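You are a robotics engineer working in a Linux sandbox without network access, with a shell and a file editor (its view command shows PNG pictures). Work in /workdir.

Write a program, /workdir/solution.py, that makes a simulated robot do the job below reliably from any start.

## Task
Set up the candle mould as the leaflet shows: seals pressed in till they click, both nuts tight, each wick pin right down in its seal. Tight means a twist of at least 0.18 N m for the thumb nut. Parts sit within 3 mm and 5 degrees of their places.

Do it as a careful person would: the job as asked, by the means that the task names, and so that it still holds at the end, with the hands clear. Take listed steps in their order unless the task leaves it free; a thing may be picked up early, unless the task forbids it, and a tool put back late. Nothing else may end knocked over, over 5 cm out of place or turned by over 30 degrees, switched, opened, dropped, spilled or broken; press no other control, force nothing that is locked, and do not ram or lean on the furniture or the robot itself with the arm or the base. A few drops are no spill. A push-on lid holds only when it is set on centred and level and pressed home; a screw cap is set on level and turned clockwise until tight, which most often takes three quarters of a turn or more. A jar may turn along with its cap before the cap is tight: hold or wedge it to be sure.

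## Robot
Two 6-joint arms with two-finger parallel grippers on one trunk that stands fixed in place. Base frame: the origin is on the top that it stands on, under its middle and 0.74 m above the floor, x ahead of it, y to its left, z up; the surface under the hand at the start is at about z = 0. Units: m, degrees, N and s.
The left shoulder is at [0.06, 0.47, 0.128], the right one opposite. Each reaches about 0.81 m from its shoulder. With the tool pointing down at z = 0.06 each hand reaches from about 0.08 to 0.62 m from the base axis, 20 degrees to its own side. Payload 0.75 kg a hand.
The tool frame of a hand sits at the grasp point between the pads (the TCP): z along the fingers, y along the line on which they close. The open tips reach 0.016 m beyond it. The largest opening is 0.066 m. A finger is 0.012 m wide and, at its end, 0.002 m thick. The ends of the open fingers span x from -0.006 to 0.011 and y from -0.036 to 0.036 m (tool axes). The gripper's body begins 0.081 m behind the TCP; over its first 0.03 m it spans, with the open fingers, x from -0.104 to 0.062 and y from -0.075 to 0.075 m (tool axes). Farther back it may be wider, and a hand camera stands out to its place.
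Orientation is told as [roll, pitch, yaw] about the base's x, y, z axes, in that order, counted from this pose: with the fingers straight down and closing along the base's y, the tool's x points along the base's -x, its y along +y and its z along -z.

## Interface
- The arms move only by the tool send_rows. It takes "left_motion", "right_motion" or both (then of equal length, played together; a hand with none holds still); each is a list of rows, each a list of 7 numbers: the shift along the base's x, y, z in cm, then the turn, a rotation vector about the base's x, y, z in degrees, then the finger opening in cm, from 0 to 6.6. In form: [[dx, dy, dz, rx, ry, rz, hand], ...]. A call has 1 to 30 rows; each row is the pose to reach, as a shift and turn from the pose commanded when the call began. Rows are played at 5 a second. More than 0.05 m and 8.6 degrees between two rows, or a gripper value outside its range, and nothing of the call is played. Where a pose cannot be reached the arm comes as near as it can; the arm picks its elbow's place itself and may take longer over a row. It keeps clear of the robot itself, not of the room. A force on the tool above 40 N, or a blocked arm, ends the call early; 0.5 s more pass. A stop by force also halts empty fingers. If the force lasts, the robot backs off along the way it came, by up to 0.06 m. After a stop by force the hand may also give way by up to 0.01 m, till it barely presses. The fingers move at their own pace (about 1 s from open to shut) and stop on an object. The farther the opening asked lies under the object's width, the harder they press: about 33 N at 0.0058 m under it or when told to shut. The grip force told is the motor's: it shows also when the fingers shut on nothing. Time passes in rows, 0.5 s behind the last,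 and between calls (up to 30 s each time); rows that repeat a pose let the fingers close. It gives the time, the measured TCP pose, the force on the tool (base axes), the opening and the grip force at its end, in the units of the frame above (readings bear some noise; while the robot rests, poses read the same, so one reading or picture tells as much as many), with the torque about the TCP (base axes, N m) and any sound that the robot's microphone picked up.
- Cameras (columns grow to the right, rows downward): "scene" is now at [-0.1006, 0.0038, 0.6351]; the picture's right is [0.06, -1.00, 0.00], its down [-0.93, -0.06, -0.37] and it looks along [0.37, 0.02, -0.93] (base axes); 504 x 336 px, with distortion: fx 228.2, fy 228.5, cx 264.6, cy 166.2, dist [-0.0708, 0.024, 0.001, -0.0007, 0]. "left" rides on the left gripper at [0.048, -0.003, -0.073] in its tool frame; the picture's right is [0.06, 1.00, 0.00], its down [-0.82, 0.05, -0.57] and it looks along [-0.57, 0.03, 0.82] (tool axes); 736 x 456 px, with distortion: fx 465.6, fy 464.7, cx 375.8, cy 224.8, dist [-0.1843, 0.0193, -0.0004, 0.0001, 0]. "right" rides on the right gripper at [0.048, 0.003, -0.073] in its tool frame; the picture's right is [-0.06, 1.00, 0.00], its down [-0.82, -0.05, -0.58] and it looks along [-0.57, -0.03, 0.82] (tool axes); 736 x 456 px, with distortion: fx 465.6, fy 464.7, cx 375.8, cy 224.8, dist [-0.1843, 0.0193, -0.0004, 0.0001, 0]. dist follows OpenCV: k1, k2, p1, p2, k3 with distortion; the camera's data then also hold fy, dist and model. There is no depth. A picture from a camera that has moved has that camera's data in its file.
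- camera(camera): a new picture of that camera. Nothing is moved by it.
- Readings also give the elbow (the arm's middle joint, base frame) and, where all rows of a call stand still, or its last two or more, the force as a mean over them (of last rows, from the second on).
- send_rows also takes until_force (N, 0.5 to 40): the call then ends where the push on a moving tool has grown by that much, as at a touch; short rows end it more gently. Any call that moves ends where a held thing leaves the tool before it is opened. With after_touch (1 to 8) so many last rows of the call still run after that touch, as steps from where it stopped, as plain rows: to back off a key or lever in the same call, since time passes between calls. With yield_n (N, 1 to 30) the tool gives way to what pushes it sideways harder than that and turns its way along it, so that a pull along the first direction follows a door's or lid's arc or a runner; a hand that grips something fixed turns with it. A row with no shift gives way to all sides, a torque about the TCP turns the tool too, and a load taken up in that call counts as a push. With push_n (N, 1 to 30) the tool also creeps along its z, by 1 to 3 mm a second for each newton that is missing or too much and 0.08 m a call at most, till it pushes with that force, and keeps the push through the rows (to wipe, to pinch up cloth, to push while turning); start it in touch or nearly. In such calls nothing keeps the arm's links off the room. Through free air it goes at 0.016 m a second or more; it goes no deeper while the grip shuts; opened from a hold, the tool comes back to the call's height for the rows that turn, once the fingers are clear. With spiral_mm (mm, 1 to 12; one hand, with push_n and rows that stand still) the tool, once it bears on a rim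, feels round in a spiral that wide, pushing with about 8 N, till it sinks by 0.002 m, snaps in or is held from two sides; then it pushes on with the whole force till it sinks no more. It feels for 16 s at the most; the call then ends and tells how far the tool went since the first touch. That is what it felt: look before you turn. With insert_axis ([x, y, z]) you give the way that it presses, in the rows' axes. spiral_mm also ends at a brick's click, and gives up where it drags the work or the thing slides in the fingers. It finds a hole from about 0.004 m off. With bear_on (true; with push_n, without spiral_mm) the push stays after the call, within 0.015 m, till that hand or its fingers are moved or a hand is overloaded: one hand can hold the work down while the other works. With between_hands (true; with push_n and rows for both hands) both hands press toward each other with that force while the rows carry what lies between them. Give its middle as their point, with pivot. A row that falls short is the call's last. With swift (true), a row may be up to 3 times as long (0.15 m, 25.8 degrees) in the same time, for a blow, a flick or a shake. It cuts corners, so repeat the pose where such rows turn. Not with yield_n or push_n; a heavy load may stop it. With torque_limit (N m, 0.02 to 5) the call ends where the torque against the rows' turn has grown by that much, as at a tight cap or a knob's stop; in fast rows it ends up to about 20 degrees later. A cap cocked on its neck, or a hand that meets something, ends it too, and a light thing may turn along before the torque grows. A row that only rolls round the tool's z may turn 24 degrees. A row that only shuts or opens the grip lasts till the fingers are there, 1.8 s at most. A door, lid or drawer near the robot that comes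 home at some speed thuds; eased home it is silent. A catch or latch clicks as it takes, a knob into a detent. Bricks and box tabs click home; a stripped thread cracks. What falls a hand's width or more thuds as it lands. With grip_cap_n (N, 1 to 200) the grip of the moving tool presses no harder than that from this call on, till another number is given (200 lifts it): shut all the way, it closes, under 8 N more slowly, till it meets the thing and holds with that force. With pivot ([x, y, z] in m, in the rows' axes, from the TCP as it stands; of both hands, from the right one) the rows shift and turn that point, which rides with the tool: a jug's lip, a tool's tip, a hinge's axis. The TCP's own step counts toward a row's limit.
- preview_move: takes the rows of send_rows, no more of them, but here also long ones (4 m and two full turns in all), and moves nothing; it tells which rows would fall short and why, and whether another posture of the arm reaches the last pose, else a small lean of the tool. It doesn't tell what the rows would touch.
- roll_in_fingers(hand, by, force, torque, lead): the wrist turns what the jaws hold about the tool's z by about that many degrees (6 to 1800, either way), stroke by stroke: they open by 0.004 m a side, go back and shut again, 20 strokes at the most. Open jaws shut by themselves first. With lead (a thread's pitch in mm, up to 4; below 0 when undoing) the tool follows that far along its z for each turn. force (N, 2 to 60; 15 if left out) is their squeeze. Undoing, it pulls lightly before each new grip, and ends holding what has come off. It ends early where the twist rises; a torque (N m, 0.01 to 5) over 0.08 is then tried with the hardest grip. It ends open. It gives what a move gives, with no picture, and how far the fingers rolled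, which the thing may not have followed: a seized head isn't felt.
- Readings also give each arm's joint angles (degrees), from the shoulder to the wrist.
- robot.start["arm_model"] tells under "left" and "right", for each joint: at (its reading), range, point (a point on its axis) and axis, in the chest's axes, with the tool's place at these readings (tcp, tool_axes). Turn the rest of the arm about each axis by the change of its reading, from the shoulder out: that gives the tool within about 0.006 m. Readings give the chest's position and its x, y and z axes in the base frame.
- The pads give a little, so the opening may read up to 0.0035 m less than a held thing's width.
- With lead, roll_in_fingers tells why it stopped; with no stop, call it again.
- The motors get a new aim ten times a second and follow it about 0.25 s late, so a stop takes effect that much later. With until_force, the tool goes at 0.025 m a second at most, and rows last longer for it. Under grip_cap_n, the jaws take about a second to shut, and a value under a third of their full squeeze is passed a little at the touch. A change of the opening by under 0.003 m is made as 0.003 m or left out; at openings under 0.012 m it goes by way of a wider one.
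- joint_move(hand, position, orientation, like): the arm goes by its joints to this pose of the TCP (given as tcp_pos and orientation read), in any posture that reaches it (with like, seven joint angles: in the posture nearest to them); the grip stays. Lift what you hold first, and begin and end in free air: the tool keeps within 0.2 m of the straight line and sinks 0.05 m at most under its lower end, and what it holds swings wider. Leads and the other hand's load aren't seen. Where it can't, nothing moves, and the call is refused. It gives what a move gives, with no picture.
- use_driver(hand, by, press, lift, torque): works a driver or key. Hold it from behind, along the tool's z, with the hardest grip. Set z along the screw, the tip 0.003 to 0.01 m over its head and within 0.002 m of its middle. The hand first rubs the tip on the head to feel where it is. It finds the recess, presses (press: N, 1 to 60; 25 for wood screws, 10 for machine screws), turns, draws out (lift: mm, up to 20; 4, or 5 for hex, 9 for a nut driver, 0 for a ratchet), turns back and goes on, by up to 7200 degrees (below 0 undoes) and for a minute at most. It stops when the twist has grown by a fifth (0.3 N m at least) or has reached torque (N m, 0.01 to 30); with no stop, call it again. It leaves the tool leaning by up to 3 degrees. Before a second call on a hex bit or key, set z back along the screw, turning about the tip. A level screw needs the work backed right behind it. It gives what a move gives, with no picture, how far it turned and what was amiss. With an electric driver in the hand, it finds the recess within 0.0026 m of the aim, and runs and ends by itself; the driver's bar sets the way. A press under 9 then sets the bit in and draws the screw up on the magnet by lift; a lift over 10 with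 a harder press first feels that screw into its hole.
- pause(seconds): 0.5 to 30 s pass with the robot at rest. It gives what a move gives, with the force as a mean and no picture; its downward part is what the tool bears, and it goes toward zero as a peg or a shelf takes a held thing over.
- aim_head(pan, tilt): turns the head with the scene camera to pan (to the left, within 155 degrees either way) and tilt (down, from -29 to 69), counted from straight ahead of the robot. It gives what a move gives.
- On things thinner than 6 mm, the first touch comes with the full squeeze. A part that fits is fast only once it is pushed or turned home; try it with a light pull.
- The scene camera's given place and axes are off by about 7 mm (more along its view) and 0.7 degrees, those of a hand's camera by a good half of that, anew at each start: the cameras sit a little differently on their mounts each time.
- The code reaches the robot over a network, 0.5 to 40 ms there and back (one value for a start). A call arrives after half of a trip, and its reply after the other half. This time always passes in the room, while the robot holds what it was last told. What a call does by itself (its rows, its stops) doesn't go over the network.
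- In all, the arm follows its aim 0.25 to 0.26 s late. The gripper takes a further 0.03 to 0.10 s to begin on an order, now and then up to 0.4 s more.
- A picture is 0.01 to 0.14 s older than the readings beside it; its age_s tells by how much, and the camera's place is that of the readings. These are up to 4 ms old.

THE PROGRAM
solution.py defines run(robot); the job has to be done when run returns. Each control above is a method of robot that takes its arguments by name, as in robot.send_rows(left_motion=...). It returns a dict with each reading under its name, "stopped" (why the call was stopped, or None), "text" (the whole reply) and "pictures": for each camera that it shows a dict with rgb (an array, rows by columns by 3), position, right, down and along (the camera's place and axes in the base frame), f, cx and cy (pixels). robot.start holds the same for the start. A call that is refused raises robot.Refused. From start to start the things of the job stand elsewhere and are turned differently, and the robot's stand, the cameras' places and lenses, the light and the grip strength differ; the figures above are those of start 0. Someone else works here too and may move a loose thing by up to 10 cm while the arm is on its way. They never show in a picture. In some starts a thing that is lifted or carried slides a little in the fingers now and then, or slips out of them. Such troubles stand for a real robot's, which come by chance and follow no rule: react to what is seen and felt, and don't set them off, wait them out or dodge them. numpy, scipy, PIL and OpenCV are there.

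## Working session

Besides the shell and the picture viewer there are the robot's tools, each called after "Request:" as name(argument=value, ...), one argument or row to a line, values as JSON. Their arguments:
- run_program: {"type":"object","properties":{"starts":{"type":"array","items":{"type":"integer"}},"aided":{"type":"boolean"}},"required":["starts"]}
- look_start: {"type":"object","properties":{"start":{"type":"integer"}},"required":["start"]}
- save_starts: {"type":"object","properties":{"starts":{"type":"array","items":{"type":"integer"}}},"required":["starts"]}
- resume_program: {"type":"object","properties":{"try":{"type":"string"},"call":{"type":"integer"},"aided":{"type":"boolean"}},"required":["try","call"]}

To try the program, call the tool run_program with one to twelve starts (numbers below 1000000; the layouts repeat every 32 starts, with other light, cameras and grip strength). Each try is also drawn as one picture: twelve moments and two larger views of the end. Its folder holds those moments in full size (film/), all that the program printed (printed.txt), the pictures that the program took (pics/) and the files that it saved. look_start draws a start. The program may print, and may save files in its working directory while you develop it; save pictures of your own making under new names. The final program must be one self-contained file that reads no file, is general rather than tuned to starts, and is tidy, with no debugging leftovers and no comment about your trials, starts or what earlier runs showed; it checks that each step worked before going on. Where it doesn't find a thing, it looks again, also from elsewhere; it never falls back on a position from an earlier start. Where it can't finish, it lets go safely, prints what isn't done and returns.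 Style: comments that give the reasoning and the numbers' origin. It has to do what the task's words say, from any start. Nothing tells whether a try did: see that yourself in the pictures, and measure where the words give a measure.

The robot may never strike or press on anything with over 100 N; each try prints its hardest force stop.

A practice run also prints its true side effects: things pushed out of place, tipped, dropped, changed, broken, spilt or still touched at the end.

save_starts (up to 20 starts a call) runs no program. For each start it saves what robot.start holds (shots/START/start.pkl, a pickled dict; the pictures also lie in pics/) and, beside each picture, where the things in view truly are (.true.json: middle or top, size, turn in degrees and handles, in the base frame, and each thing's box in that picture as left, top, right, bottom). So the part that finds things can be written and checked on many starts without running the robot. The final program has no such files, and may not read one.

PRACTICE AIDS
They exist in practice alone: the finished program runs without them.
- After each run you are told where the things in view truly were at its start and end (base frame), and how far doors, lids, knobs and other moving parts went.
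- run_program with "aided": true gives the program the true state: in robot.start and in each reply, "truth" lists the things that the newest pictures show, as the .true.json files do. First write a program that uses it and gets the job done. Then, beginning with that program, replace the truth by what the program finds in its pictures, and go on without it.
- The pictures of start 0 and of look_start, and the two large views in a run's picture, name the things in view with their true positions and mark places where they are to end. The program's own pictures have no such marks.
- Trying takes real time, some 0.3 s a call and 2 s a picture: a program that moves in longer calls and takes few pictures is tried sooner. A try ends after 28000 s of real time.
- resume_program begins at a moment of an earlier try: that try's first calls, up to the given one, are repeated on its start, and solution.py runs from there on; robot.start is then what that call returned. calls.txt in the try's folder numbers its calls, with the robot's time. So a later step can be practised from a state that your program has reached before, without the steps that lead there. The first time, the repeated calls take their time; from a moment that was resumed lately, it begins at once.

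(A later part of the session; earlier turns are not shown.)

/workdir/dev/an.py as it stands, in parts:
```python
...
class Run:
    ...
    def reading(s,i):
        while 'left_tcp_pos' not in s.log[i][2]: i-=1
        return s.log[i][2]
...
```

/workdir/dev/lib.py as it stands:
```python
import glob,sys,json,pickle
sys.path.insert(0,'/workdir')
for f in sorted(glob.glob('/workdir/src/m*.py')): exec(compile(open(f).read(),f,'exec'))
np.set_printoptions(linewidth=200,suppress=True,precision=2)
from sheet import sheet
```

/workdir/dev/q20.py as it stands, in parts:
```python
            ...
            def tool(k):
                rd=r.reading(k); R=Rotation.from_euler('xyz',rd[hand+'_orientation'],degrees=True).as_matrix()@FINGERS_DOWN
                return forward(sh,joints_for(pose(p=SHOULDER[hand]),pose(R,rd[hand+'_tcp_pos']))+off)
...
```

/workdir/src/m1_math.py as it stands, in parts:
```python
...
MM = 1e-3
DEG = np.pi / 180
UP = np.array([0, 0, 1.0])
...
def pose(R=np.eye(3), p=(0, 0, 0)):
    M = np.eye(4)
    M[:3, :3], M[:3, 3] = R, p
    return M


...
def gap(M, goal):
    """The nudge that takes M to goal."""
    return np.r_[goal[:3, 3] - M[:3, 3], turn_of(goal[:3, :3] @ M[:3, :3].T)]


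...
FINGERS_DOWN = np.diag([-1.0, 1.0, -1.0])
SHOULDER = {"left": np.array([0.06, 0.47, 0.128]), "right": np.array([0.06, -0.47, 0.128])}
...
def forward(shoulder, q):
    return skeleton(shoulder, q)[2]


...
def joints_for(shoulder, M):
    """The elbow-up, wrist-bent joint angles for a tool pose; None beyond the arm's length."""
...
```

```bash
cd /workdir && cat src/m4_plan.py && sed -n 100,203p src/m1_math.py && cat dev/ed.py && cat dev/x20.py x20.py 2>/dev/null; cat build.py
```

```text
# ---------------------------------------------------------------------------
# Choosing a grip
# ---------------------------------------------------------------------------

# Where the pads bear on a thing, in the tool frame: on the fingers' middle line, 8 mm from the tips.
PINCH = np.array([2.5, 0, 8]) * MM
TIPS = PINCH + 8 * MM * UP
LIFT = 45 * MM


class Grip:
    """A way to hold a part: the tool's pose in the part's frame and the width between the pads."""

    def __init__(self, at, azimuth, lean, width, cost, spare=16 * MM):
        R = leaning(azimuth * DEG, lean * DEG)
        self.pose = pose(R, np.array(at) * MM - R @ PINCH)
        self.lean, self.width, self.cost = lean, width, cost
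        self.wide = min(OPEN, width + spare)
        self.loose = min(OPEN, width + 7 * MM)


def pokes_of(part):
    """The shut fingertips, 8 mm beyond the pinch, on the middle of a part's top."""
    return [Grip(part.height / MM * UP - 8 * leaning(0, lean * DEG)[:, 2], 0, lean, 0, (lean / 20) ** 2)
            for lean in range(-20, 21, 10)]


def grips_of(part, relay=False):
    """Grips by which the part can go into the mould. relay adds those that only serve to shift it."""
    if part.kind == "seal":
        return [Grip((0, 0, 24.5), 0, lean, 2 * part.r - 4.6 * MM, (lean / 50) ** 2)
                for lean in range(-50, 61, 10)]
    if part.kind == "tube":
        return [Grip((0, 0, 60), 0, lean, 2 * part.r, (lean / 50) ** 2) for lean in range(-50, 51, 10)]
    if part.kind == "nut":
        # To be turned, it has to be on the last joint's axis. Leaning fingers pinch higher, to clear the table.
        return [Grip((0, 0, 14) if lean else (-PINCH[0] / MM, 0, 11.5), 0, lean, 28 * MM, (lean / 50) ** 2)
                for lean in (range(-60, 61, 10) if relay else [0])]
    if part.kind == "pin":
        # A lying one is pinched above its axis, or the fingertips would meet the table.
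        leans = [side * lean for lean in range(60, 121, 15) for side in (1, -1)] if relay else (-70, -65, -60, -55)
        return [Grip((-5 * np.sign(lean) * lying(part.pose), 0, 122), 0, lean, 14 * MM,
                     0 if relay else ((lean + 62) / 15) ** 2) for lean in leans]
    width, z = (58 * MM, 13) if part.kind == "pan" else (18 * MM, 11.5)
    grips = [Grip((x, 0, z), azimuth, lean, width, (lean / 30) ** 2 + (x / 25) ** 2)
             for x in (range(-45, 46, 15) if relay else (-15, 0, 15))
             for azimuth in (0, 180) for lean in range(-40 if relay else -20, 41 if relay else 21, 10)]
    if relay and part.kind == "pan":
        # Across one of the two end compartments, which lets the tool lean the other way.
        grips += [Grip((x, 0, 20), azimuth, lean, 26.5 * MM, 4 + (lean / 30) ** 2, 12 * MM)
                  for x in (-97.7, 97.7) for azimuth in (90, -90) for lean in range(-30, 31, 10)]
    return grips


def turning_grips(part):
    """Grips round the widest place of a fallen seal, tube or nut. Taken with the fingers leaning
    one way and set down with them leaning the other, it makes a quarter turn: from lying to upright
    (leans about 45 degrees) or from upside down to lying (135). At 90 it is only shifted. The pinch
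    stays 12.5 mm from an end that is on the table, so that the fingertips clear it."""
    best, grips = {"seal": 8, "tube": 45, "nut": 10.5}[part.kind], []
    for lean in (*range(35, 61, 5), 75, 90, 105, *range(125, 146, 5)):
        z = max(best, 12.5) if lean <= 60 else min(best, part.height / MM - 12.5) if lean > 120 else best
        grips += [Grip((0, 0, z), 0, side * lean, 2 * part.solids[0].r, 0) for side in (1, -1)]
    return grips


def likenesses(part, at):
    """The poses in which the part looks as it does at `at`, with its y, the way the fingers close, level."""
    poses = [at @ pose(about_z(spin * DEG)) for spin in range(0, 360, 360 if not part.round else 180 if lying(at) else 6)]
    if part.kind == "tube" and lying(at):
        poses += [M @ pose(about_y(np.pi), part.height * UP) for M in poses]
    return poses


class Station:
    """The arm at a part's place with a given grip: where it takes the part up or sets it down."""

    def __init__(self, arm, grip, part_pose, rise, cost):
        self.arm, self.grip, self.part_pose, self.rise, self.cost = arm, grip, part_pose, rise, cost
        self.tool = part_pose @ grip.pose
        self.key = (arm, *self.tool.round(3).flat)


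def best_station(arm, grip, part, at, room, opening, rise):
    """The best way, if there is one, to bring this grip to a part at the pose `at`, coming
    straight down from `rise` above."""
    comfort = np.array([3, 5, 15, 50, 20, 12]) * DEG
    reachable = []
    for spun in likenesses(part, at):
        low = arm.reach(spun @ grip.pose)
        high = None if low is None else arm.reach(raised(spun @ grip.pose, rise))
        if high is not None and np.abs(high - low).max() < 1:
            strain = np.maximum(1 - np.minimum(leeway(arm.hand, low), leeway(arm.hand, high)) / comfort, 0)
            reachable.append((2 * strain @ strain + 0.05 * low[5] ** 2, spun, low, high))
    best, body = None, Body(opening)
    for effort, spun, low, high in sorted(reachable, key=lambda way: way[0]):
        if best and best.cost < effort + 0.1:
            break
        tight = room.clearance(arm, low, body)
        # Being close from above is harmless, so the sideways gap is taken a little higher.
        side = room.clearance(arm, low + (high - low) * min(1, 12 * MM / rise), body) if tight > 1.5 * MM else 0
        cost = effort + max(2 - side / (10 * MM), 0) ** 2 * 2 + max(1 - tight / (3 * MM), 0)
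        if side > 4 * MM and not (best and best.cost < cost) and room.clearance(arm, high, body) > 3 * MM:
            best = Station(arm, grip, spun, rise, cost)
    return best


def pushes(arm, part, shift, room, others):
    """Tool poses from which the shut fingertips can push a small part over the table by `shift`,
    those with the most room for the hand first. `others` is the room without the part."""
    way, corners, body, found = shift / norm(shift), apply(part.pose, part.corners), Body(0), []
    back = part.middle() - way * ((part.middle() - corners) @ way).max()
    back[2] = 0.7 * corners[:, 2].max()
    rail = RAIL.balls(0.02)[:, :3]
    for lean, azimuth, roll in itertools.product((5, 25, 45, 50, 55), range(0, 360, 5), range(0, 360, 30)):
        R = leaning(azimuth * DEG, lean * DEG) @ about_z(roll * DEG)
        # Fingers that lean over the part have to begin farther back.
        for behind in (5 * MM, 10 * MM, 16 * MM):
            tool = pose(R, back - behind * way - R @ TIPS)
            # preview_move refuses poses with the rail within about 12 cm of the waist's axis.
            spare = np.linalg.norm((apply(tool, rail) - arm.shoulder[:3, 3])[:, :2], axis=1).min() - 0.115
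            if spare < 0 or arm.reach(tool) is None:
                break
            path = [arm.reach(raised(shifted(tool, share * shift), up)) for share, up in ((0, LIFT), (0, 0), (0.5, 0), (1, 0), (1, LIFT))]
            if any(q is None for q in path) or np.abs(np.diff(path, axis=0)).max() > 0.7:
                break
            if room.clearance(arm, path[1], body) > 2 * MM:
                laden = Body(0, part, inverse(raised(part.pose, 5 * MM)) @ tool)
                if min(others.clearance(arm, q, laden) for q in path) > 2 * MM:
                    found.append((lean / 5000 + behind - min(spare, 15 * MM), tool))
                break
        if len(found) > 30:
            break
    return [tool for _, tool in sorted(found, key=lambda item: item[0])]
def raised(M, h):
    return shifted(M, (0, 0, h))


def nudged(M, x):
    """M shifted by x[:3] and turned by x[3:] about its own origin, both in the outer axes."""
    return pose(turn(x[3:6]) @ M[:3, :3], M[:3, 3] + x[:3])


def gap(M, goal):
    """The nudge that takes M to goal."""
    return np.r_[goal[:3, 3] - M[:3, 3], turn_of(goal[:3, :3] @ M[:3, :3].T)]


def upright(x, y, yaw=0.0, z=0.0):
    return pose(about_z(yaw), (x, y, z))


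def yaw_of(M):
    return np.arctan2(M[1, 0], M[0, 0])


def tilt_of(M):
    return np.arccos(np.clip(M[2, 2], -1, 1))


def lying(M):
    return bool(abs(M[2, 2]) < 0.5)


def norm(v):
    return float(np.linalg.norm(v))


def wrap(a):
    return (a + np.pi) % (2 * np.pi) - np.pi


# ---------------------------------------------------------------------------
# Arm geometry, read off robot.start["arm_model"]
# ---------------------------------------------------------------------------

FINGERS_DOWN = np.diag([-1.0, 1.0, -1.0])
SHOULDER = {"left": np.array([0.06, 0.47, 0.128]), "right": np.array([0.06, -0.47, 0.128])}
UPPER_ARM = np.array([0.05955, 0, 0.3])
FOREARM, HAND = 0.3, 0.1997
# The joints turn about z, y, y, z, y, z. These are the left arm's ranges as planned with; the
# right arm's mirror them. preview_move refuses the waist beyond 77 degrees inward and 64
# outward. The elbow is kept from straightening and the wrist bent one way, off their
# singular poses.
JOINT_RANGE = np.array([(-75.5, 62), (-62, 66), (33, 157), (-125, 125), (16, 120), (-167, 167)]) * DEG


def skeleton(shoulder, q):
    """Points on the six joint axes, the axes, and the tool pose, given the shoulder's pose."""
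    R, p, points, axes = shoulder[:3, :3], shoulder[:3, 3], [], []
    for j, link in enumerate([None, None, UPPER_ARM, None, (0, 0, FOREARM), None]):
        if link is not None:
            p = p + R @ link
        roll = j in (0, 3, 5)
        points.append(p)
        axes.append(R[:, 2 if roll else 1])
        R = R @ (about_z if roll else about_y)(q[j])
    return np.array(points), np.array(axes), pose(R, p + HAND * R[:, 2])


def forward(shoulder, q):
    return skeleton(shoulder, q)[2]


def jacobian(shoulder, q, at=None):
    points, axes, tool = skeleton(shoulder, q)
    at = tool[:3, 3] if at is None else at
    return np.hstack([np.cross(axes, at - points), axes]).T


def joints_for(shoulder, M):
    """The elbow-up, wrist-bent joint angles for a tool pose; None beyond the arm's length."""
    M = inverse(shoulder) @ M
    d = M[:3, 3] - HAND * M[:3, 2]
    upper, crook = norm(UPPER_ARM), np.arctan2(UPPER_ARM[0], UPPER_ARM[2])
    c = (d @ d - upper ** 2 - FOREARM ** 2) / (2 * upper * FOREARM)
    if abs(c) > 1:
        return None
    bend = np.arccos(c)
    waist = np.arctan2(d[1], d[0])
    lift = (np.arctan2(np.hypot(d[0], d[1]), d[2]) - crook
            - np.arctan2(FOREARM * np.sin(bend), upper + FOREARM * c))
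    elbow = bend + crook
    W = (about_z(waist) @ about_y(lift + elbow)).T @ M[:3, :3]
    return np.array([waist, lift, elbow, np.arctan2(W[1, 2], W[0, 2]),
                     np.arccos(np.clip(W[2, 2], -1, 1)), np.arctan2(W[2, 1], -W[2, 0])])


def leeway(hand, q):
    """How far each joint is from the nearer end of its range."""
    q = q if hand == "left" else q * (-1, 1, 1, -1, 1, -1)
    return np.minimum(q - JOINT_RANGE[:, 0], JOINT_RANGE[:, 1] - q)


def leaning(azimuth, lean):
    """Tool axes with the fingers closing level. The camera looks toward azimuth; a positive
    lean swings the fingers that way (camera below), a negative one back (camera on top)."""
    return about_z(azimuth) @ about_y(-lean) @ FINGERS_DOWN
def sub(f,a,b,n=1):
    f='/workdir/src/'+f if '/' not in f else f
    s=open(f).read(); assert s.count(a)>=1,(f,a); open(f,'w').write(s.replace(a,b) if n==0 else s.replace(a,b,n))
def between(f,a,b,new):
    """replaces from the start of a up to (not including) b"""
    f='/workdir/src/'+f if '/' not in f else f
    s=open(f).read(); i=s.index(a); j=len(s) if b is None else s.index(b,i+1); open(f,'w').write(s[:i]+new+s[j:])

def main(robot):
    job=Job(robot)
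    try:
        job.survey(); job.step("seal")
    except Trouble as t: print('stopped',t)
    job.clear_hands()
import sys,glob,re
src='\n\n'.join(open(f).read() for f in sorted(glob.glob('/workdir/src/m*.py')))
if sys.argv[1]=='final':
    src='\n'.join(l for l in src.split('\n') if not l.endswith('# DEV'))
else:
    src='import os\nos.environ["OPENBLAS_NUM_THREADS"]="1"\n'+src+'\nmain=globals().get("run")\n'+open('/workdir/dev/devtail.py').read()+''.join(open('/workdir/dev/'+f).read() for f in sys.argv[2:])
open('/workdir/solution.py','w').write(src); compile(src,'solution.py','exec'); print(len(src.split('\n')),'lines')
```

```bash
cd /workdir && ls -d */ | head -50 && ls dev && cat dev/an.py dev/devtail.py && cat dev/fin.py
```

```text
dev/
pics/
runs/
shots/
src/
src_old1/
src_old10/
src_old11/
src_old12/
src_old13/
src_old2/
src_old3/
src_old4/
src_old5/
src_old6/
src_old7/
src_old8/
src_old9/
start0/
v/
aid.py
all32.py
an.py
c1.py
c2.py
c3.py
c4.py
c5.py
c6.py
cal020.pkl
cal3.pkl
calib.pkl
chk.py
chk2.py
d1.py
devtail.py
dr.py
ds.py
e1.py
e2.py
e3.py
e30.py
e31.py
e32.py
e33.py
e44.py
e45.py
e46.py
e47.py
ed.py
explib.py
feas.py
fin.py
final_048.py
fing0.py
fing1.py
fitbase.py
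fiterr.py
fo.py
fp.py
fric.py
fric2.py
fs.py
ft.py
geo1.py
h1.py
h2.py
h3.py
h4.py
hull.py
kfit.py
kin.py
lagfit.py
lib.py
mk.py
mo.py
mo2.py
mo3.py
ms.py
mv.py
nc.py
nc2.py
nc3.py
ng.py
ng2.py
nm.py
nu.py
nv.py
o1.py
off.py
p1.py
p1a.txt
p1b.txt
p2.py
plot.py
prev.pkl
probe.pkl
probe.py
probe2.py
probe3.py
pt.py
q1.py
q10.py
q11.py
q12.py
q13.py
q14.py
q15.py
q16.py
q17.py
q18.py
q19.py
q2.py
q20.py
q21.py
q22.py
q3.py
q4.py
q5.py
q6.py
q7.py
q8.py
q9.py
r1.py
r2.py
r3.py
r4.py
r5.py
r6.py
r7.py
r8.py
rs.py
s1.py
s2.py
s3.py
s4.py
s5.py
s6.py
s7.py
s8.py
s9.py
sights.pkl
sl.py
so.py
st.py
state.pkl
t.py
t1.py
t2.py
t3.py
t4.py
t4b.py
t5.py
t6.py
tr.py
truth.pkl
vis0.py
wu.py
x1.py
x10.py
x11.py
x12.py
x13.py
x14.py
x15.py
x16.py
x17.py
x18.py
x19.py
x2.py
x20.py
x3.py
x4.py
x5.py
x6.py
x7.py
x8.py
x9.py
from lib import *
exec(open('/workdir/dev/aid.py').read().split('RISE=')[0])
class Run:
    def __init__(s,name):
        s.dir=glob.glob(f'/workdir/runs/{name}')[0]; s.log,s.notes=pickle.load(open(s.dir+'/log.pkl','rb')); s.files={}
        for cam in('scene','left','right'):
            F=sorted(glob.glob(f'{s.dir}/pics/*_{cam}.png'),key=lambda f:int(f.split('/')[-1].split('_')[0])); I=[i for i,e in enumerate(s.log) if cam in (e[2].get('pictures') or {})]
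            s.files.update({(i,cam):f for i,f in zip(I,F)})
    def truth(s,i):
        T=s.log[i][2].get('truth') or []; return T if isinstance(T,list) else T['things']
    def reading(s,i):
        while 'left_tcp_pos' not in s.log[i][2]: i-=1
        return s.log[i][2]
    def picture(s,i):
        cam,p=next(iter(s.log[i][2]['pictures'].items())); return cam,{**p,'rgb':cv2.imread(s.files[i,cam])[:,:,::-1].copy()}
    def view(s,i):
        cam,p=s.picture(i); n=next(n for n in s.notes if n[0]==i and n[1]=='view'); v=View(p,n[3]); v.tool=n[4]; v.cam=cam; v.i=i
        if cam!='scene': v.opening=s.reading(i)[cam+'_opening']; hide_fingers(v,v.tool,v.opening)
        return v
    def gauge(s):
        c=[n for n in s.notes if n[1]=='calibration']
        if not c: return np.eye(4)
        for i in range(len(s.log)):
            b=[p for p in parts_from_truth(s.truth(i)) if p.kind=='base']
            if b: return c[-1][4]@inverse(b[0].pose)
        return np.eye(4)
def tw(x): return '(%s|%s)'%(' '.join('%.1f'%v for v in x[:3]/MM),' '.join('%.1f'%v for v in x[3:]/DEG))
def timeline(r,lo=0,hi=99999,skip=()):
    G=inverse(r.gauge())
    def versus(i,name,at):
        while i>0 and not r.truth(i): i-=1
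        kind,size=next((v for k,v in NAMES.items() if Part(*v).name==name),(None,None))
        if kind is None: return ''
        m=apply(G@at,(0,0,Part(kind,size).height/2)); T=[t for t in r.truth(i) if NAMES.get(t['name'])==(kind,size)]
        if not T: return 'no truth'
        t=min(T,key=lambda t:norm(m-t['centre'])); return 'err %s tilt %.1f/%s'%(((m-t['centre'])/MM).round(1),tilt_of(at)/DEG,t['tilt'])
    for n in r.notes:
        i,k,a=n[0],n[1],n[2:]
        if not lo<=i<=hi or k in skip or k in('follow','offer','view'): continue
        t='%d %.0fs %s'%(i,r.reading(i)['time'],k)
        if k=='settle': print(t,a[1],tw(a[2]))
        elif k=='calibration': print(t,' '.join('%s%.1f/%.2f'%(h[0],m,s) for h,m,s in a[0]),[(o/DEG).round(1).tolist() for o,_,_ in a[1]])
        elif k=='find': print(t,'missing',a[0],'hints',np.round(a[1],2).tolist())
        elif k=='plan': print('==',t,a[0],'cost %.1f'%a[1],*a[2:5],a[5][:3,3].round(3))
        elif k=='measure': print(t,a[0],'flip %.0f sup %.2f n %d'%a[1:4],'moved',tw(gap(a[5],a[4])),versus(i,a[0],a[4]))
        elif k=='grip': print(t,a[0],'short %.1f F %.0f'%(a[1]/MM,a[2]))
        elif k=='grasp': print(t,'sup %.2f n %d'%a[1:3],tw(a[3]),versus(i,a[0],a[4]))
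        elif k=='local': print(t,'sup %.2f n %d'%a[1:3],tw(a[3]))
        elif k=='stage': print(t,'%.0f'%(a[1]/MM),tw(a[2]),a[3],r.log[i][2].get('heard',''))
        elif k=='mould': print(t,tw(a[0]),'sup %.2f n %d'%a[1:3])
        elif k=='seated': print(t,a[0],'sup %.2f n %d'%a[1:3],tw(a[3]))
        elif k=='gone': print(t,'%.2f w %.2f'%a[:2],tw(a[2]))
        elif k in('first','pull'): print(t,a[0]/MM,a[1])
        elif k=='poke': print(t,tw(a[0]),a[1])
        elif k=='wrench': print(t,'%.0f %.2f'%(a[0]/DEG,a[1]),end='; ')
        elif k=='stroke': print(t,a[0],'z %.2f turn %.0f T%.2f o%.1f'%(a[1]/MM,a[2]/DEG,a[3][2],a[4]/MM))
        else: print(t,*a)
def pics(r,idx,cols=3,scale=.7,out='/workdir/v/a.png'):
    ims=[]
    for i in idx:
        cam,p=r.picture(i); im=cv2.resize((255*(p['rgb'][:,:,::-1]/255.)**.75).astype(np.uint8),(736,456)); cv2.putText(im,'%d %s'%(i,cam),(4,20),0,.7,(0,255,255),2); ims.append(im)
    sheet(ims,cols,out,scale)
if __name__=='__main__':
    r=Run(sys.argv[1]); a=[int(x) for x in sys.argv[2:4]]; timeline(r,*a,skip=sys.argv[4].split(',') if len(sys.argv)>4 else ())

# ---- development wrapper ----
import pickle, time, traceback, os, sys
np.set_printoptions(linewidth=250,suppress=True,precision=2)
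class Rec:
    def __init__(s,r):
        s.r=r; s.start=r.start; s.Refused=r.Refused; s.log=[('start',{},s.slim(r.start))]; s.notes=[]; s.trace=open('trace.txt','w')
    def slim(s,r):
        r={k:v for k,v in r.items() if k!='text'}
        if r.get('pictures'): r['pictures']={c:{k:v for k,v in p.items() if k!='rgb'} for c,p in r['pictures'].items()}
        return r
    def dump(s):
        pickle.dump((s.log,s.notes),open('log.pkl','wb'))
    def note(s,*a):
        s.notes.append((len(s.log)-1,)+a)
        if a[0] in('plan','find','trouble'): s.dump()
        if a[0] in('plan','trouble'): print(len(s.log)-1,a[:6],'cpu %.0f'%time.process_time(),file=s.trace,flush=True)
    def __getattr__(s,name):
        f=getattr(s.r,name)
        def g(**k):
            try: r=f(**k)
            except s.Refused as e: s.log.append((name,k,{'refused':str(e)})); print('REFUSED',name,e); raise
            s.log.append((name,k,s.slim(r)))
            if r.get('stopped') and 'torque grew' not in r['stopped']: print('  [%d]'%(len(s.log)-1),r['stopped'][:150])
            if r.get('heard') and r['heard']!='snap': print('  [%d] heard'%(len(s.log)-1),r['heard'])
            return r
        return g
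def run(robot):
    global NOTE
    rec=Rec(robot); t=time.time(); NOTE=rec.note
    try: main(rec)
    except Exception: traceback.print_exc(file=sys.stdout)
    finally:
        rec.dump(); print('real %.0f cpu %.0f calls %d'%(time.time()-t,time.process_time(),len(rec.log)))
import cv2,numpy as np,glob,json,sys
def load(run):
    d='/workdir/runs/'+run; calls=[l.split() for l in open(d+'/calls.txt')]
    F=sorted([f for f in glob.glob(d+'/pics/*.png') if not f.split('/')[-1].startswith('000')],key=lambda f:int(f.split('/')[-1].split('_')[0]))
    cams=[int(c[0]) for c in calls if c[3]=='camera']
    return calls,dict(zip(cams,F)),len(cams),len(F)
def show(run,lo,hi):
    calls,P,a,b=load(run); print(a,b); t=0
    for c in calls:
        if lo<=int(c[0])<=hi: print('%s:%s%.1f%s'%(c[0],{'send_rows':''}.get(c[3],c[3][:5]+' '),float(c[1])-t,'['+P[int(c[0])].split('/')[-1][:-4]+']\n' if int(c[0]) in P else ''),end=' ')
        t=float(c[1])
    print()
def sheet(run,lo,hi,n=12,s=.7):
    calls,P,_,_=load(run); ims=[]
    for i,f in P.items():
        if lo<=i<=hi and len(ims)<n:
            im=cv2.resize(cv2.imread(f),(int(736*s),int(456*s))); cv2.putText(im,str(i),(5,20),0,.7,(0,255,255),2); ims.append(im)
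    while len(ims)%3: ims.append(ims[0]*0)
    cv2.imwrite('/workdir/v/a.png',np.vstack([np.hstack(ims[i:i+3]) for i in range(0,len(ims),3)]))
```

```bash
cd /workdir/dev && python3 ../build.py dev >/dev/null && cat > q23.py <<'E'
from an import *
import glob
for d in sorted(glob.glob('/workdir/runs/044_*'))[:7]:
    if not os.path.isdir(d): continue
    r=Run(d.split('/')[-1])
    cal=[n for n in r.notes if n[1]=='calibration'][-1][3]
    for n in r.notes:
        if n[1]=='grip' and n[2]=='pin':
            i=n[0]; tool=n[6]
            E=[m for m in r.notes if m[1]=='ease' and i<m[0]<i+14]
            if not E: continue
            hand=E[0][2]; off,sh,_=cal[0 if hand=='left' else 1]
            out=[]
            for j in [i]+[m[0] for m in E]:
                rd=r.reading(j); R=Rotation.from_euler('xyz',rd[hand+'_orientation'],degrees=True).as_matrix()
                q=joints_for(pose(p=SHOULDER[hand]),pose(R@FINGERS_DOWN,rd[hand+'_tcp_pos']))+off
                g=gap(tool,forward(sh,q)); y=tool[:3,1]; x=np.cross(y,UP)
                out.append('%.1f,%.1f/%.1f,%.1f'%(g[:3]@x/MM,g[:3]@y/MM,g[3:]@x/DEG,g[3:]@y/DEG))
            print(d[-3:],hand[0],' '.join(out[1:]))
E
timeout 100 python3 q23.py
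```

```text
Traceback (most recent call last):
  File "/workdir/dev/q23.py", line 4, in <module>
    if not os.path.isdir(d): continue
           ^^
NameError: name 'os' is not defined. Did you forget to import 'os'?
```

```bash
cd /workdir/dev && sed -i 's/^import glob/import glob,os/' q23.py && timeout 100 python3 q23.py
```

```text
136 l -0.4,-0.7/0.1,-0.0 -0.0,-0.5/0.1,-0.2 -0.3,-0.4/0.0,-0.1 -0.0,-0.4/0.1,-0.2 0.3,-0.2/0.1,-0.4 -0.3,-0.7/0.2,-0.2
136 l -0.7,1.3/-0.3,0.0 -0.6,1.5/-0.3,0.1 -0.4,1.2/-0.3,0.2 -0.5,1.4/-0.3,-0.1 -0.3,0.9/-0.4,-0.2 -0.0,1.0/-0.5,-0.1
136 l -0.0,0.0/0.1,-0.2 -0.2,-0.1/0.3,-0.1 -0.2,-0.1/0.0,-0.1 0.3,-0.5/0.2,0.0 0.3,-0.4/-0.2,-0.2 -0.5,-0.6/-0.5,-0.4
137 l 0.5,-0.4/-0.0,-0.1 0.9,-1.0/-0.0,-0.1 0.5,-0.7/-0.2,-0.2 0.1,-0.4/-0.3,-0.1 0.1,0.2/-0.3,-0.5 1.1,-0.8/-0.3,-0.4
137 l -0.2,-0.2/-0.2,-0.1 -0.4,-0.6/-0.0,0.0 -0.3,-0.6/-0.2,-0.1 -0.2,-1.4/-0.3,-0.3 -0.6,-0.7/-0.3,-0.3
137 l -0.3,0.1/-0.1,0.0 -0.1,-0.5/0.2,0.0 -0.7,0.2/-0.3,-0.0 -0.4,-0.5/0.1,0.1 -0.5,-0.5/-0.0,0.0 -0.1,-1.0/0.0,-0.2
138 l 0.0,-0.1/-0.3,0.0 0.5,-0.4/-0.1,-0.0 0.5,-0.0/-0.2,-0.1 0.4,0.2/-0.3,-0.1 0.1,0.4/-0.4,-0.1 0.3,0.2/-0.5,-0.0 -0.2,0.4/-0.4,-0.0
138 l 0.2,0.6/-0.2,0.1 -0.1,0.7/-0.3,0.0 0.0,0.4/-0.3,0.1 0.1,0.4/-0.2,0.1 -0.1,0.4/-0.3,0.1 -0.1,0.4/-0.3,0.2 -0.5,0.8/-0.3,0.2
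138 l -0.5,-0.0/-0.2,0.2 -0.8,0.1/-0.3,0.1 -0.7,-0.5/-0.1,0.1 -1.0,-0.3/-0.4,0.0 -1.1,-0.1/-0.4,0.1 -1.0,0.1/-0.4,0.2
139 l 0.0,-0.6/0.2,-0.0 -0.0,-0.3/0.3,0.1 0.3,-0.4/0.3,-0.1 0.0,-0.2/0.3,-0.1 0.0,-0.0/0.3,-0.1 -0.4,-0.4/0.1,0.0 -0.2,0.0/-0.1,0.0
139 l 0.3,-0.4/0.2,-0.2 -0.1,-0.9/0.2,-0.4 -0.0,-0.4/0.0,-0.3 -0.1,-0.2/0.1,-0.3 0.2,-0.1/0.0,-0.3 0.3,-0.3/-0.2,-0.5
139 l -0.2,0.9/-0.2,0.1 -0.4,0.9/-0.1,0.1 -0.1,1.0/-0.2,0.0 0.1,0.7/-0.1,0.0 0.1,1.1/-0.1,-0.0 0.4,0.4/-0.3,-0.0 0.2,0.7/-0.3,0.0
140 l -0.2,0.2/-0.1,-0.2 -0.1,-0.2/-0.2,-0.2 -0.6,0.0/-0.2,-0.1 0.0,-0.1/-0.2,-0.1 -0.4,0.3/0.0,-0.1 -0.7,-0.2/-0.1,-0.1
140 l -0.3,0.2/0.0,-0.2 -0.4,0.0/-0.0,-0.3 -0.1,0.0/0.0,-0.3 -0.3,0.2/-0.1,-0.5 -0.3,0.3/-0.0,-0.5 -0.2,0.2/-0.1,-0.5 0.8,0.8/-0.3,-0.5 0.6,-0.2/-0.1,-0.4
140 l 0.1,0.8/-0.2,-0.2 -0.3,0.6/-0.2,-0.2 -0.0,0.8/-0.3,-0.2 -0.2,0.9/-0.3,-0.3 -0.2,0.6/-0.4,-0.3 -0.3,0.5/-0.5,-0.2
141 l -0.5,-0.3/0.1,-0.0 -0.4,-1.0/0.3,-0.1 -0.4,-0.9/0.3,-0.1 -0.6,-0.9/0.2,-0.1 -0.7,-0.2/0.2,-0.1 0.0,-0.3/0.2,-0.2 0.4,-0.2/0.2,-0.2
141 l -0.1,0.3/0.2,-0.1 -0.1,0.7/0.4,-0.1 0.3,0.7/0.5,-0.1 -0.1,0.3/0.5,-0.2 -0.2,0.7/0.5,-0.2 0.0,-0.0/-0.1,-0.0 0.1,-0.1/-0.1,-0.1
141 l -0.2,0.7/-0.2,-0.0 -0.3,0.9/-0.2,-0.0 -0.1,0.8/-0.2,-0.0 0.3,1.1/-0.3,-0.0 0.4,0.9/-0.2,-0.0 0.3,1.2/-0.2,-0.0 0.7,1.1/-0.2,-0.0
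142 l 0.1,-0.5/-0.1,-0.1 0.2,-0.8/0.0,-0.0 0.3,-0.5/-0.1,0.1 0.5,-0.4/-0.2,-0.0 0.6,0.3/-0.1,0.1 0.9,-0.3/-0.4,-0.0 0.6,-0.3/-0.3,-0.2
142 l 0.4,-1.1/0.2,-0.2 0.4,-1.1/0.2,-0.1 -0.1,-0.9/0.0,-0.1 -0.3,-0.7/-0.0,-0.3 -0.6,-0.9/0.2,-0.2 -0.3,-1.1/0.3,-0.1
142 l 0.3,0.5/0.1,0.1 -0.1,0.4/0.1,0.0 -0.1,1.5/-0.1,-0.1 -0.4,1.1/-0.0,-0.2 -0.3,1.3/-0.0,-0.2 -0.2,0.6/0.4,-0.1
```

```bash
cd /workdir/dev && sed -i "s#sorted(glob.glob('/workdir/runs/044_\*'))\[:7\]#[d for d in sorted(glob.glob('/workdir/runs/044_*')) if os.path.isdir(d)][7:]+sorted(glob.glob('/workdir/runs/042_*'))#" q23.py && timeout 100 python3 q23.py | awk '{m=0; for(i=3;i<=NF;i++){split($i,a,"[,/]"); v=sqrt(a[1]^2+a[2]^2); if(v>m)m=v}; if(m>1.6)print}'; grep -l "sticks" ../runs/04*/printed.txt | while read f; do echo $f $(grep sticks $f | sort | uniq -c); done
```

```text
143 l -0.4,1.2/-0.3,-0.1 -0.5,0.7/-0.3,-0.2 -0.3,0.9/-0.4,-0.2 -0.2,1.1/-0.4,-0.2 -0.5,1.9/-0.5,-0.2 -0.3,1.5/-0.5,-0.2 -0.4,1.9/-0.5,-0.2
143 l -0.2,1.7/-0.0,0.3 -0.6,1.7/0.0,0.3 -0.3,1.6/0.1,0.3 -0.3,1.6/0.1,0.3 -0.1,1.4/-0.1,0.4 -0.3,0.9/-0.1,0.4 -0.0,1.6/-0.1,0.4
143 l -0.3,0.2/0.5,-0.2 -0.6,1.7/-0.2,-0.4 -0.4,0.3/0.3,-0.4 -0.0,0.9/0.0,-0.2 -0.0,0.1/-0.6,-0.4
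144 l -0.2,-0.5/-0.1,0.2 -0.0,-0.3/-0.1,0.1 -0.4,0.2/-0.3,0.1 -0.3,-0.4/-0.1,0.2 -0.8,-1.1/-0.2,0.3 -0.9,-1.7/-0.1,0.2
156 l 0.2,0.5/-0.0,-0.0 -0.2,1.7/-0.2,-0.2 0.1,1.4/-0.1,-0.2 -0.4,2.1/-0.0,-0.1 -0.6,3.1/-0.1,-0.2 -0.3,2.0/-0.1,-0.2
156 l 0.1,0.7/0.0,0.1 -0.2,1.8/-0.1,0.1 -0.1,2.7/-0.3,0.1 -0.2,1.7/0.0,0.1 -0.6,2.1/-0.1,0.1 -0.4,1.9/-0.1,0.1
156 l 0.4,1.3/-0.3,0.2 -0.0,1.0/-0.4,0.1 0.1,1.5/-0.4,0.1 -0.1,2.4/-0.7,-0.1 0.0,1.7/-0.5,-0.1 0.2,1.3/-0.5,-0.1
157 l -0.2,0.5/-0.1,-0.2 0.5,-0.9/0.0,-0.3 1.0,-1.2/0.1,-0.2 0.7,-0.4/-0.0,-0.1 0.5,-2.1/0.1,-0.1 1.2,0.1/0.0,-0.2
157 l 0.9,0.0/-0.4,0.1 0.2,0.2/-0.4,0.1 -0.2,-0.2/-0.3,0.1 -0.1,0.5/-0.4,-0.0 -0.5,1.6/-0.1,0.1
../runs/048_start147/printed.txt 1 small tube: the small tube sticks
../runs/048_start148/printed.txt 25 pin: the pin sticks
../runs/048_start153/printed.txt 6 nut: the nut sticks
../runs/048_start154/printed.txt 1 pin: the pin sticks
```

```bash
cd /workdir/dev && cat ng.py q22.py; sed -n '/^class Room/,$p' ../src/m2_shapes.py; sed -n 125,145p ../runs/048_start192/calls.txt; cat ../runs/048_start192/printed.txt
```

```text
# reproduce 'no grip' cases
from an import *
import time
def state(r,i):
    class R: start={}
    job=Job(R); job.allowed=lambda s:True
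    f=[n for n in r.notes if n[1]=='find' and n[0]<=i and not n[2]][-1]
    for name,at in f[4]: next(p for p in [job.base,job.leaflet,job.block]+job.kit if p.name==name and p.pose is None).pose=at
    cal=[n for n in r.notes if n[1]=='calibration'][-1]
    for a,(o,s,m) in zip(job.arms,cal[3]): a.offset,a.shoulder,a.mount=o,s,m
    x,y=job.base.pose[:2,3]; job.area=(np.abs(TABLE[..., 0] - x) < 0.36) & (np.abs(TABLE[..., 1] - y) < 0.53); job.neighbours=[Box((-200, 300), (-800, -515), (0, 110)).balls(0.02) + (x, y, 0, 0)]
    return job,f[0]
if __name__=='__main__':
  for name in sys.argv[1:]:
    r=Run(name); last=None
    for n in r.notes:
        if n[1]=='trouble' and 'no grip' in n[2] and n[2]!=last:
            last=n[2]; i=n[0]; job,j=state(r,i)
            prev=[e[0] for e in r.log[j+1:i+1]]
            print(name,i,n[2],'since find',j,collections.Counter(prev))
            for p in job.standing(): print('    ',p.name,(apply(p.pose,p.mark)*1000).round(0),'tilt %.0f'%(tilt_of(p.pose)/DEG),'head %.0f'%(np.arctan2(p.pose[1,2],p.pose[0,2])/DEG) if lying(p.pose) else 'yaw %.0f'%(yaw_of(p.pose)/DEG))
from ng import *
r=Run('047_start160'); job,j=state(r,102)
for k in (0,2): p=job.kit[k]; p.pose=job.seat(p,SOCKET_X[k]); p.placed=True
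part=job.kit[1]; arm=job.arms[0]; print(part.pose[:3,3])
RP=RAIL.balls(.01)[:,:3]
rail=lambda M: np.linalg.norm(apply(M,RP)[:,:2]-SHOULDER['left'][:2],axis=1).min()/MM
job.link.latest=r.reading(104)
thr=118
job.allowed=lambda s: rail(s.tool)>thr or s.arm.hand!='left'
arm.allows=lambda q: rail(arm.tool(q))>thr
def move(path):
    for q in path: M=arm.tool(q); print('   ',(q/DEG).round(0),M[:3,3].round(3),'rail %.0f z %.0f'%(rail(M),apply(M,RP)[:,2].min()/MM))
    raise SystemExit
arm.move=move; job.make_way_for=lambda a:None
job.shove(part,SOCKET_X[1])
class Room:
    """The table and everything on it, as a cloud of small balls."""

    def __init__(self, parts, extra=(), floor=0.0):
        """Everything below `floor` counts as solid."""
        self.floor = floor
        clouds = [np.c_[apply(p.pose, p.balls[:, :3]), p.balls[:, 3]] for p in parts]
        # The robot's own camera pole, and each arm's column on its foot plate. The controller
        # refuses poses near pole and columns, so these are drawn generously.
        z = np.arange(0, 0.7, 0.015)
        clouds.append(np.c_[-0.02 - 0.1 * z, 0 * z, z, np.where(z < 0.03, 0.06, 0.045)])
        for shoulder in SHOULDER.values():
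            plate = Cylinder(0.11, 0, 0.008).balls(0.01)
            clouds += [plate + (*shoulder[:2], 0, 0.003), [(*shoulder[:2], 0.06, 0.075)]]
        balls = np.vstack(clouds + list(extra))
        self.centres, self.radii = balls[:, :3].T.astype(np.float32), balls[:, 3].astype(np.float32)
        self.tall = balls[balls[:, 2] + balls[:, 3] > 0.07][::2]

    def clearance(self, arm, q, body):
        """Smallest gap between the arm and the room, counted up to AMPLE."""
        points, _, tool = skeleton(arm.shoulder, q)
        least = min(AMPLE, apply(tool, body.corners)[:, 2].min() - self.floor)
        back = inverse(tool).astype(np.float32)
        local = back[:3, :3] @ self.centres + back[:3, 3:]
        near = ((local + self.radii > body.lo[:, None]) & (local - self.radii < body.hi[:, None])).all(0)
        if near.any():
            d = body.planes[:, :3] @ local[:, near] + body.planes[:, 3:]
            d = np.min([piece.max(0) for piece in np.split(d, body.starts[1:])], axis=0)
            least = min(least, (d - self.radii[near]).min())
        # The forearm, as a capsule of 4 cm from elbow to wrist.
        elbow, along = points[2], points[4] - points[2]
        rel = self.tall[:, :3] - elbow
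        rel -= np.clip(rel @ along / (along @ along), 0, 1)[:, None] * along
        return float(min(least, (np.sqrt((rel * rel).sum(1)) - self.tall[:, 3]).min() - 0.04))

    def passable(self, arm, a, b, body, margin):
        """Whether the straight way in joint space keeps the margin. Each step is no longer
        than the gap just found allows."""
        sweep = np.abs(b - a) @ (0.7, 0.7, 0.55, 0.3, 0.3, 0.14) + 1e-9
        s = 0.0
        while s < 1:
            free = self.clearance(arm, a + s * (b - a), body)
            if free < margin:
                return False
            s += max(free - margin / 2, 3 * MM) / sweep
        return True

    def way_up(self, arm, q, body):
        """Joint angles a centimetre apart, from q straight up to where the arm is clear."""
        path, gaps, tool = [q], [self.clearance(arm, q, body)], arm.tool(q)
        while gaps[-1] < MARGIN and len(path) < 16:
            q = arm.reach(raised(tool, 0.01 * len(path)))
            if q is None or np.abs(q - path[-1]).max() > 0.3:
                break
            path.append(q)
            gaps.append(self.clearance(arm, q, body))
        return path[:np.argmax(np.array(gaps) - 0.2 * MM * np.arange(len(gaps))) + 1]

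    def has_space(self, shape, at):
        """Whether a shape, given by its corners, would be 3 cm from everything else, seen from above."""
        local = apply(inverse(at), self.centres.T)
        outside = np.maximum(shape.min(0) - local, local - shape.max(0))[:, :2]
        return (outside.max(1) - self.radii).min() > 0.03

    def route(self, arm, start, goal, body, margin):
        """Joint waypoints from start to goal: the shortest way over a small road map of poses
        above and behind both ends. Ends that are themselves tight are left and entered with
        a margin to match."""
        nodes = [start, goal]
        for q in (start, goal):
            M = arm.tool(q)
            inward = arm.shoulder[:3, 3] - M[:3, 3]
            inward = np.r_[inward[:2], 0] / norm(inward[:2])
            for up, back in itertools.product((0.03, 0.07, 0.13, 0.2), (0, 0.05, 0.12)):
                for way in (inward, np.array([-1.0, 0, 0]))[:2 if back else 1]:
                    nodes.append(arm.reach(shifted(M, way * back + (0, 0, up))))
            # Leaning the whole arm back lifts the hand even where going straight up is out of range.
            nodes += [q - (0, back * DEG, 0, 0, 0, 0) for back in (5, 12, 22) if q[1] > (back - 55) * DEG]
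            for roll in (q[5], (start[5] + goal[5]) / 2):
                nodes.append(np.r_[q[0], np.array([-20, 90, 0, 100]) * DEG, roll])
        nodes = [q for q in nodes if q is not None]
        free = [self.clearance(arm, q, body) for q in nodes]
        places = [arm.tool(q)[:3, 3] for q in nodes]
        queue, reached = [(0.0, 0.0, [0])], set()
        length = lambda i, j: norm(places[i] - places[j]) + 0.05 * np.abs(nodes[i] - nodes[j]).max()
        while queue:
            _, cost, path = heapq.heappop(queue)
            j = path[-1]
            if j in reached:
                continue
            if len(path) > 1:
                i = path[-2]
                need = min(margin, min(free[i], free[j]) - 2 * MM)
                if need < margin - 2 * MM and length(i, j) > 0.15:
                    continue
                if not self.passable(arm, nodes[i], nodes[j], body, need):
                    continue
            if j == 1:
                return [nodes[k] for k in path]
            reached.add(j)
            for k in range(1, len(nodes)):
                if k not in reached and (k == 1 or free[k] > margin):
                    step = cost + length(j, k) + 0.02
                    heapq.heappush(queue, (step + length(k, 1), step, path + [k]))
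        return None
125 355.6 s preview_move
126 357.1 s preview_move
127 357.1 s preview_move
128 361.6 s preview_move
129 361.6 s preview_move
130 361.6 s preview_move
131 361.6 s preview_move
132 361.7 s preview_move
133 361.7 s preview_move
134 365.5 s send_rows
135 392.9 s preview_move
136 393.0 s preview_move
137 393.0 s preview_move
138 393.0 s preview_move
139 393.1 s preview_move
140 393.1 s preview_move
141 394.1 s send_rows
142 421.6 s preview_move
143 421.7 s preview_move
144 421.7 s preview_move
145 421.7 s preview_move
medium seal: no grip gets the medium seal to its seat
medium seal: no grip gets the medium seal to its seat
medium seal: no grip gets the medium seal to its seat
medium seal: the left arm was stopped
medium seal: no grip gets the medium seal to its seat
medium seal: no grip gets the medium seal to its seat
medium seal: no grip gets the medium seal to its seat
medium seal: the left arm was stopped
medium seal: no grip gets the medium seal to its seat
medium seal: no grip gets the medium seal to its seat
medium seal: no grip gets the medium seal to its seat
Stopped: the medium seal can't be got at. Steps not done: seal, tube, pan, bridge, nut, tightening, pin.
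```

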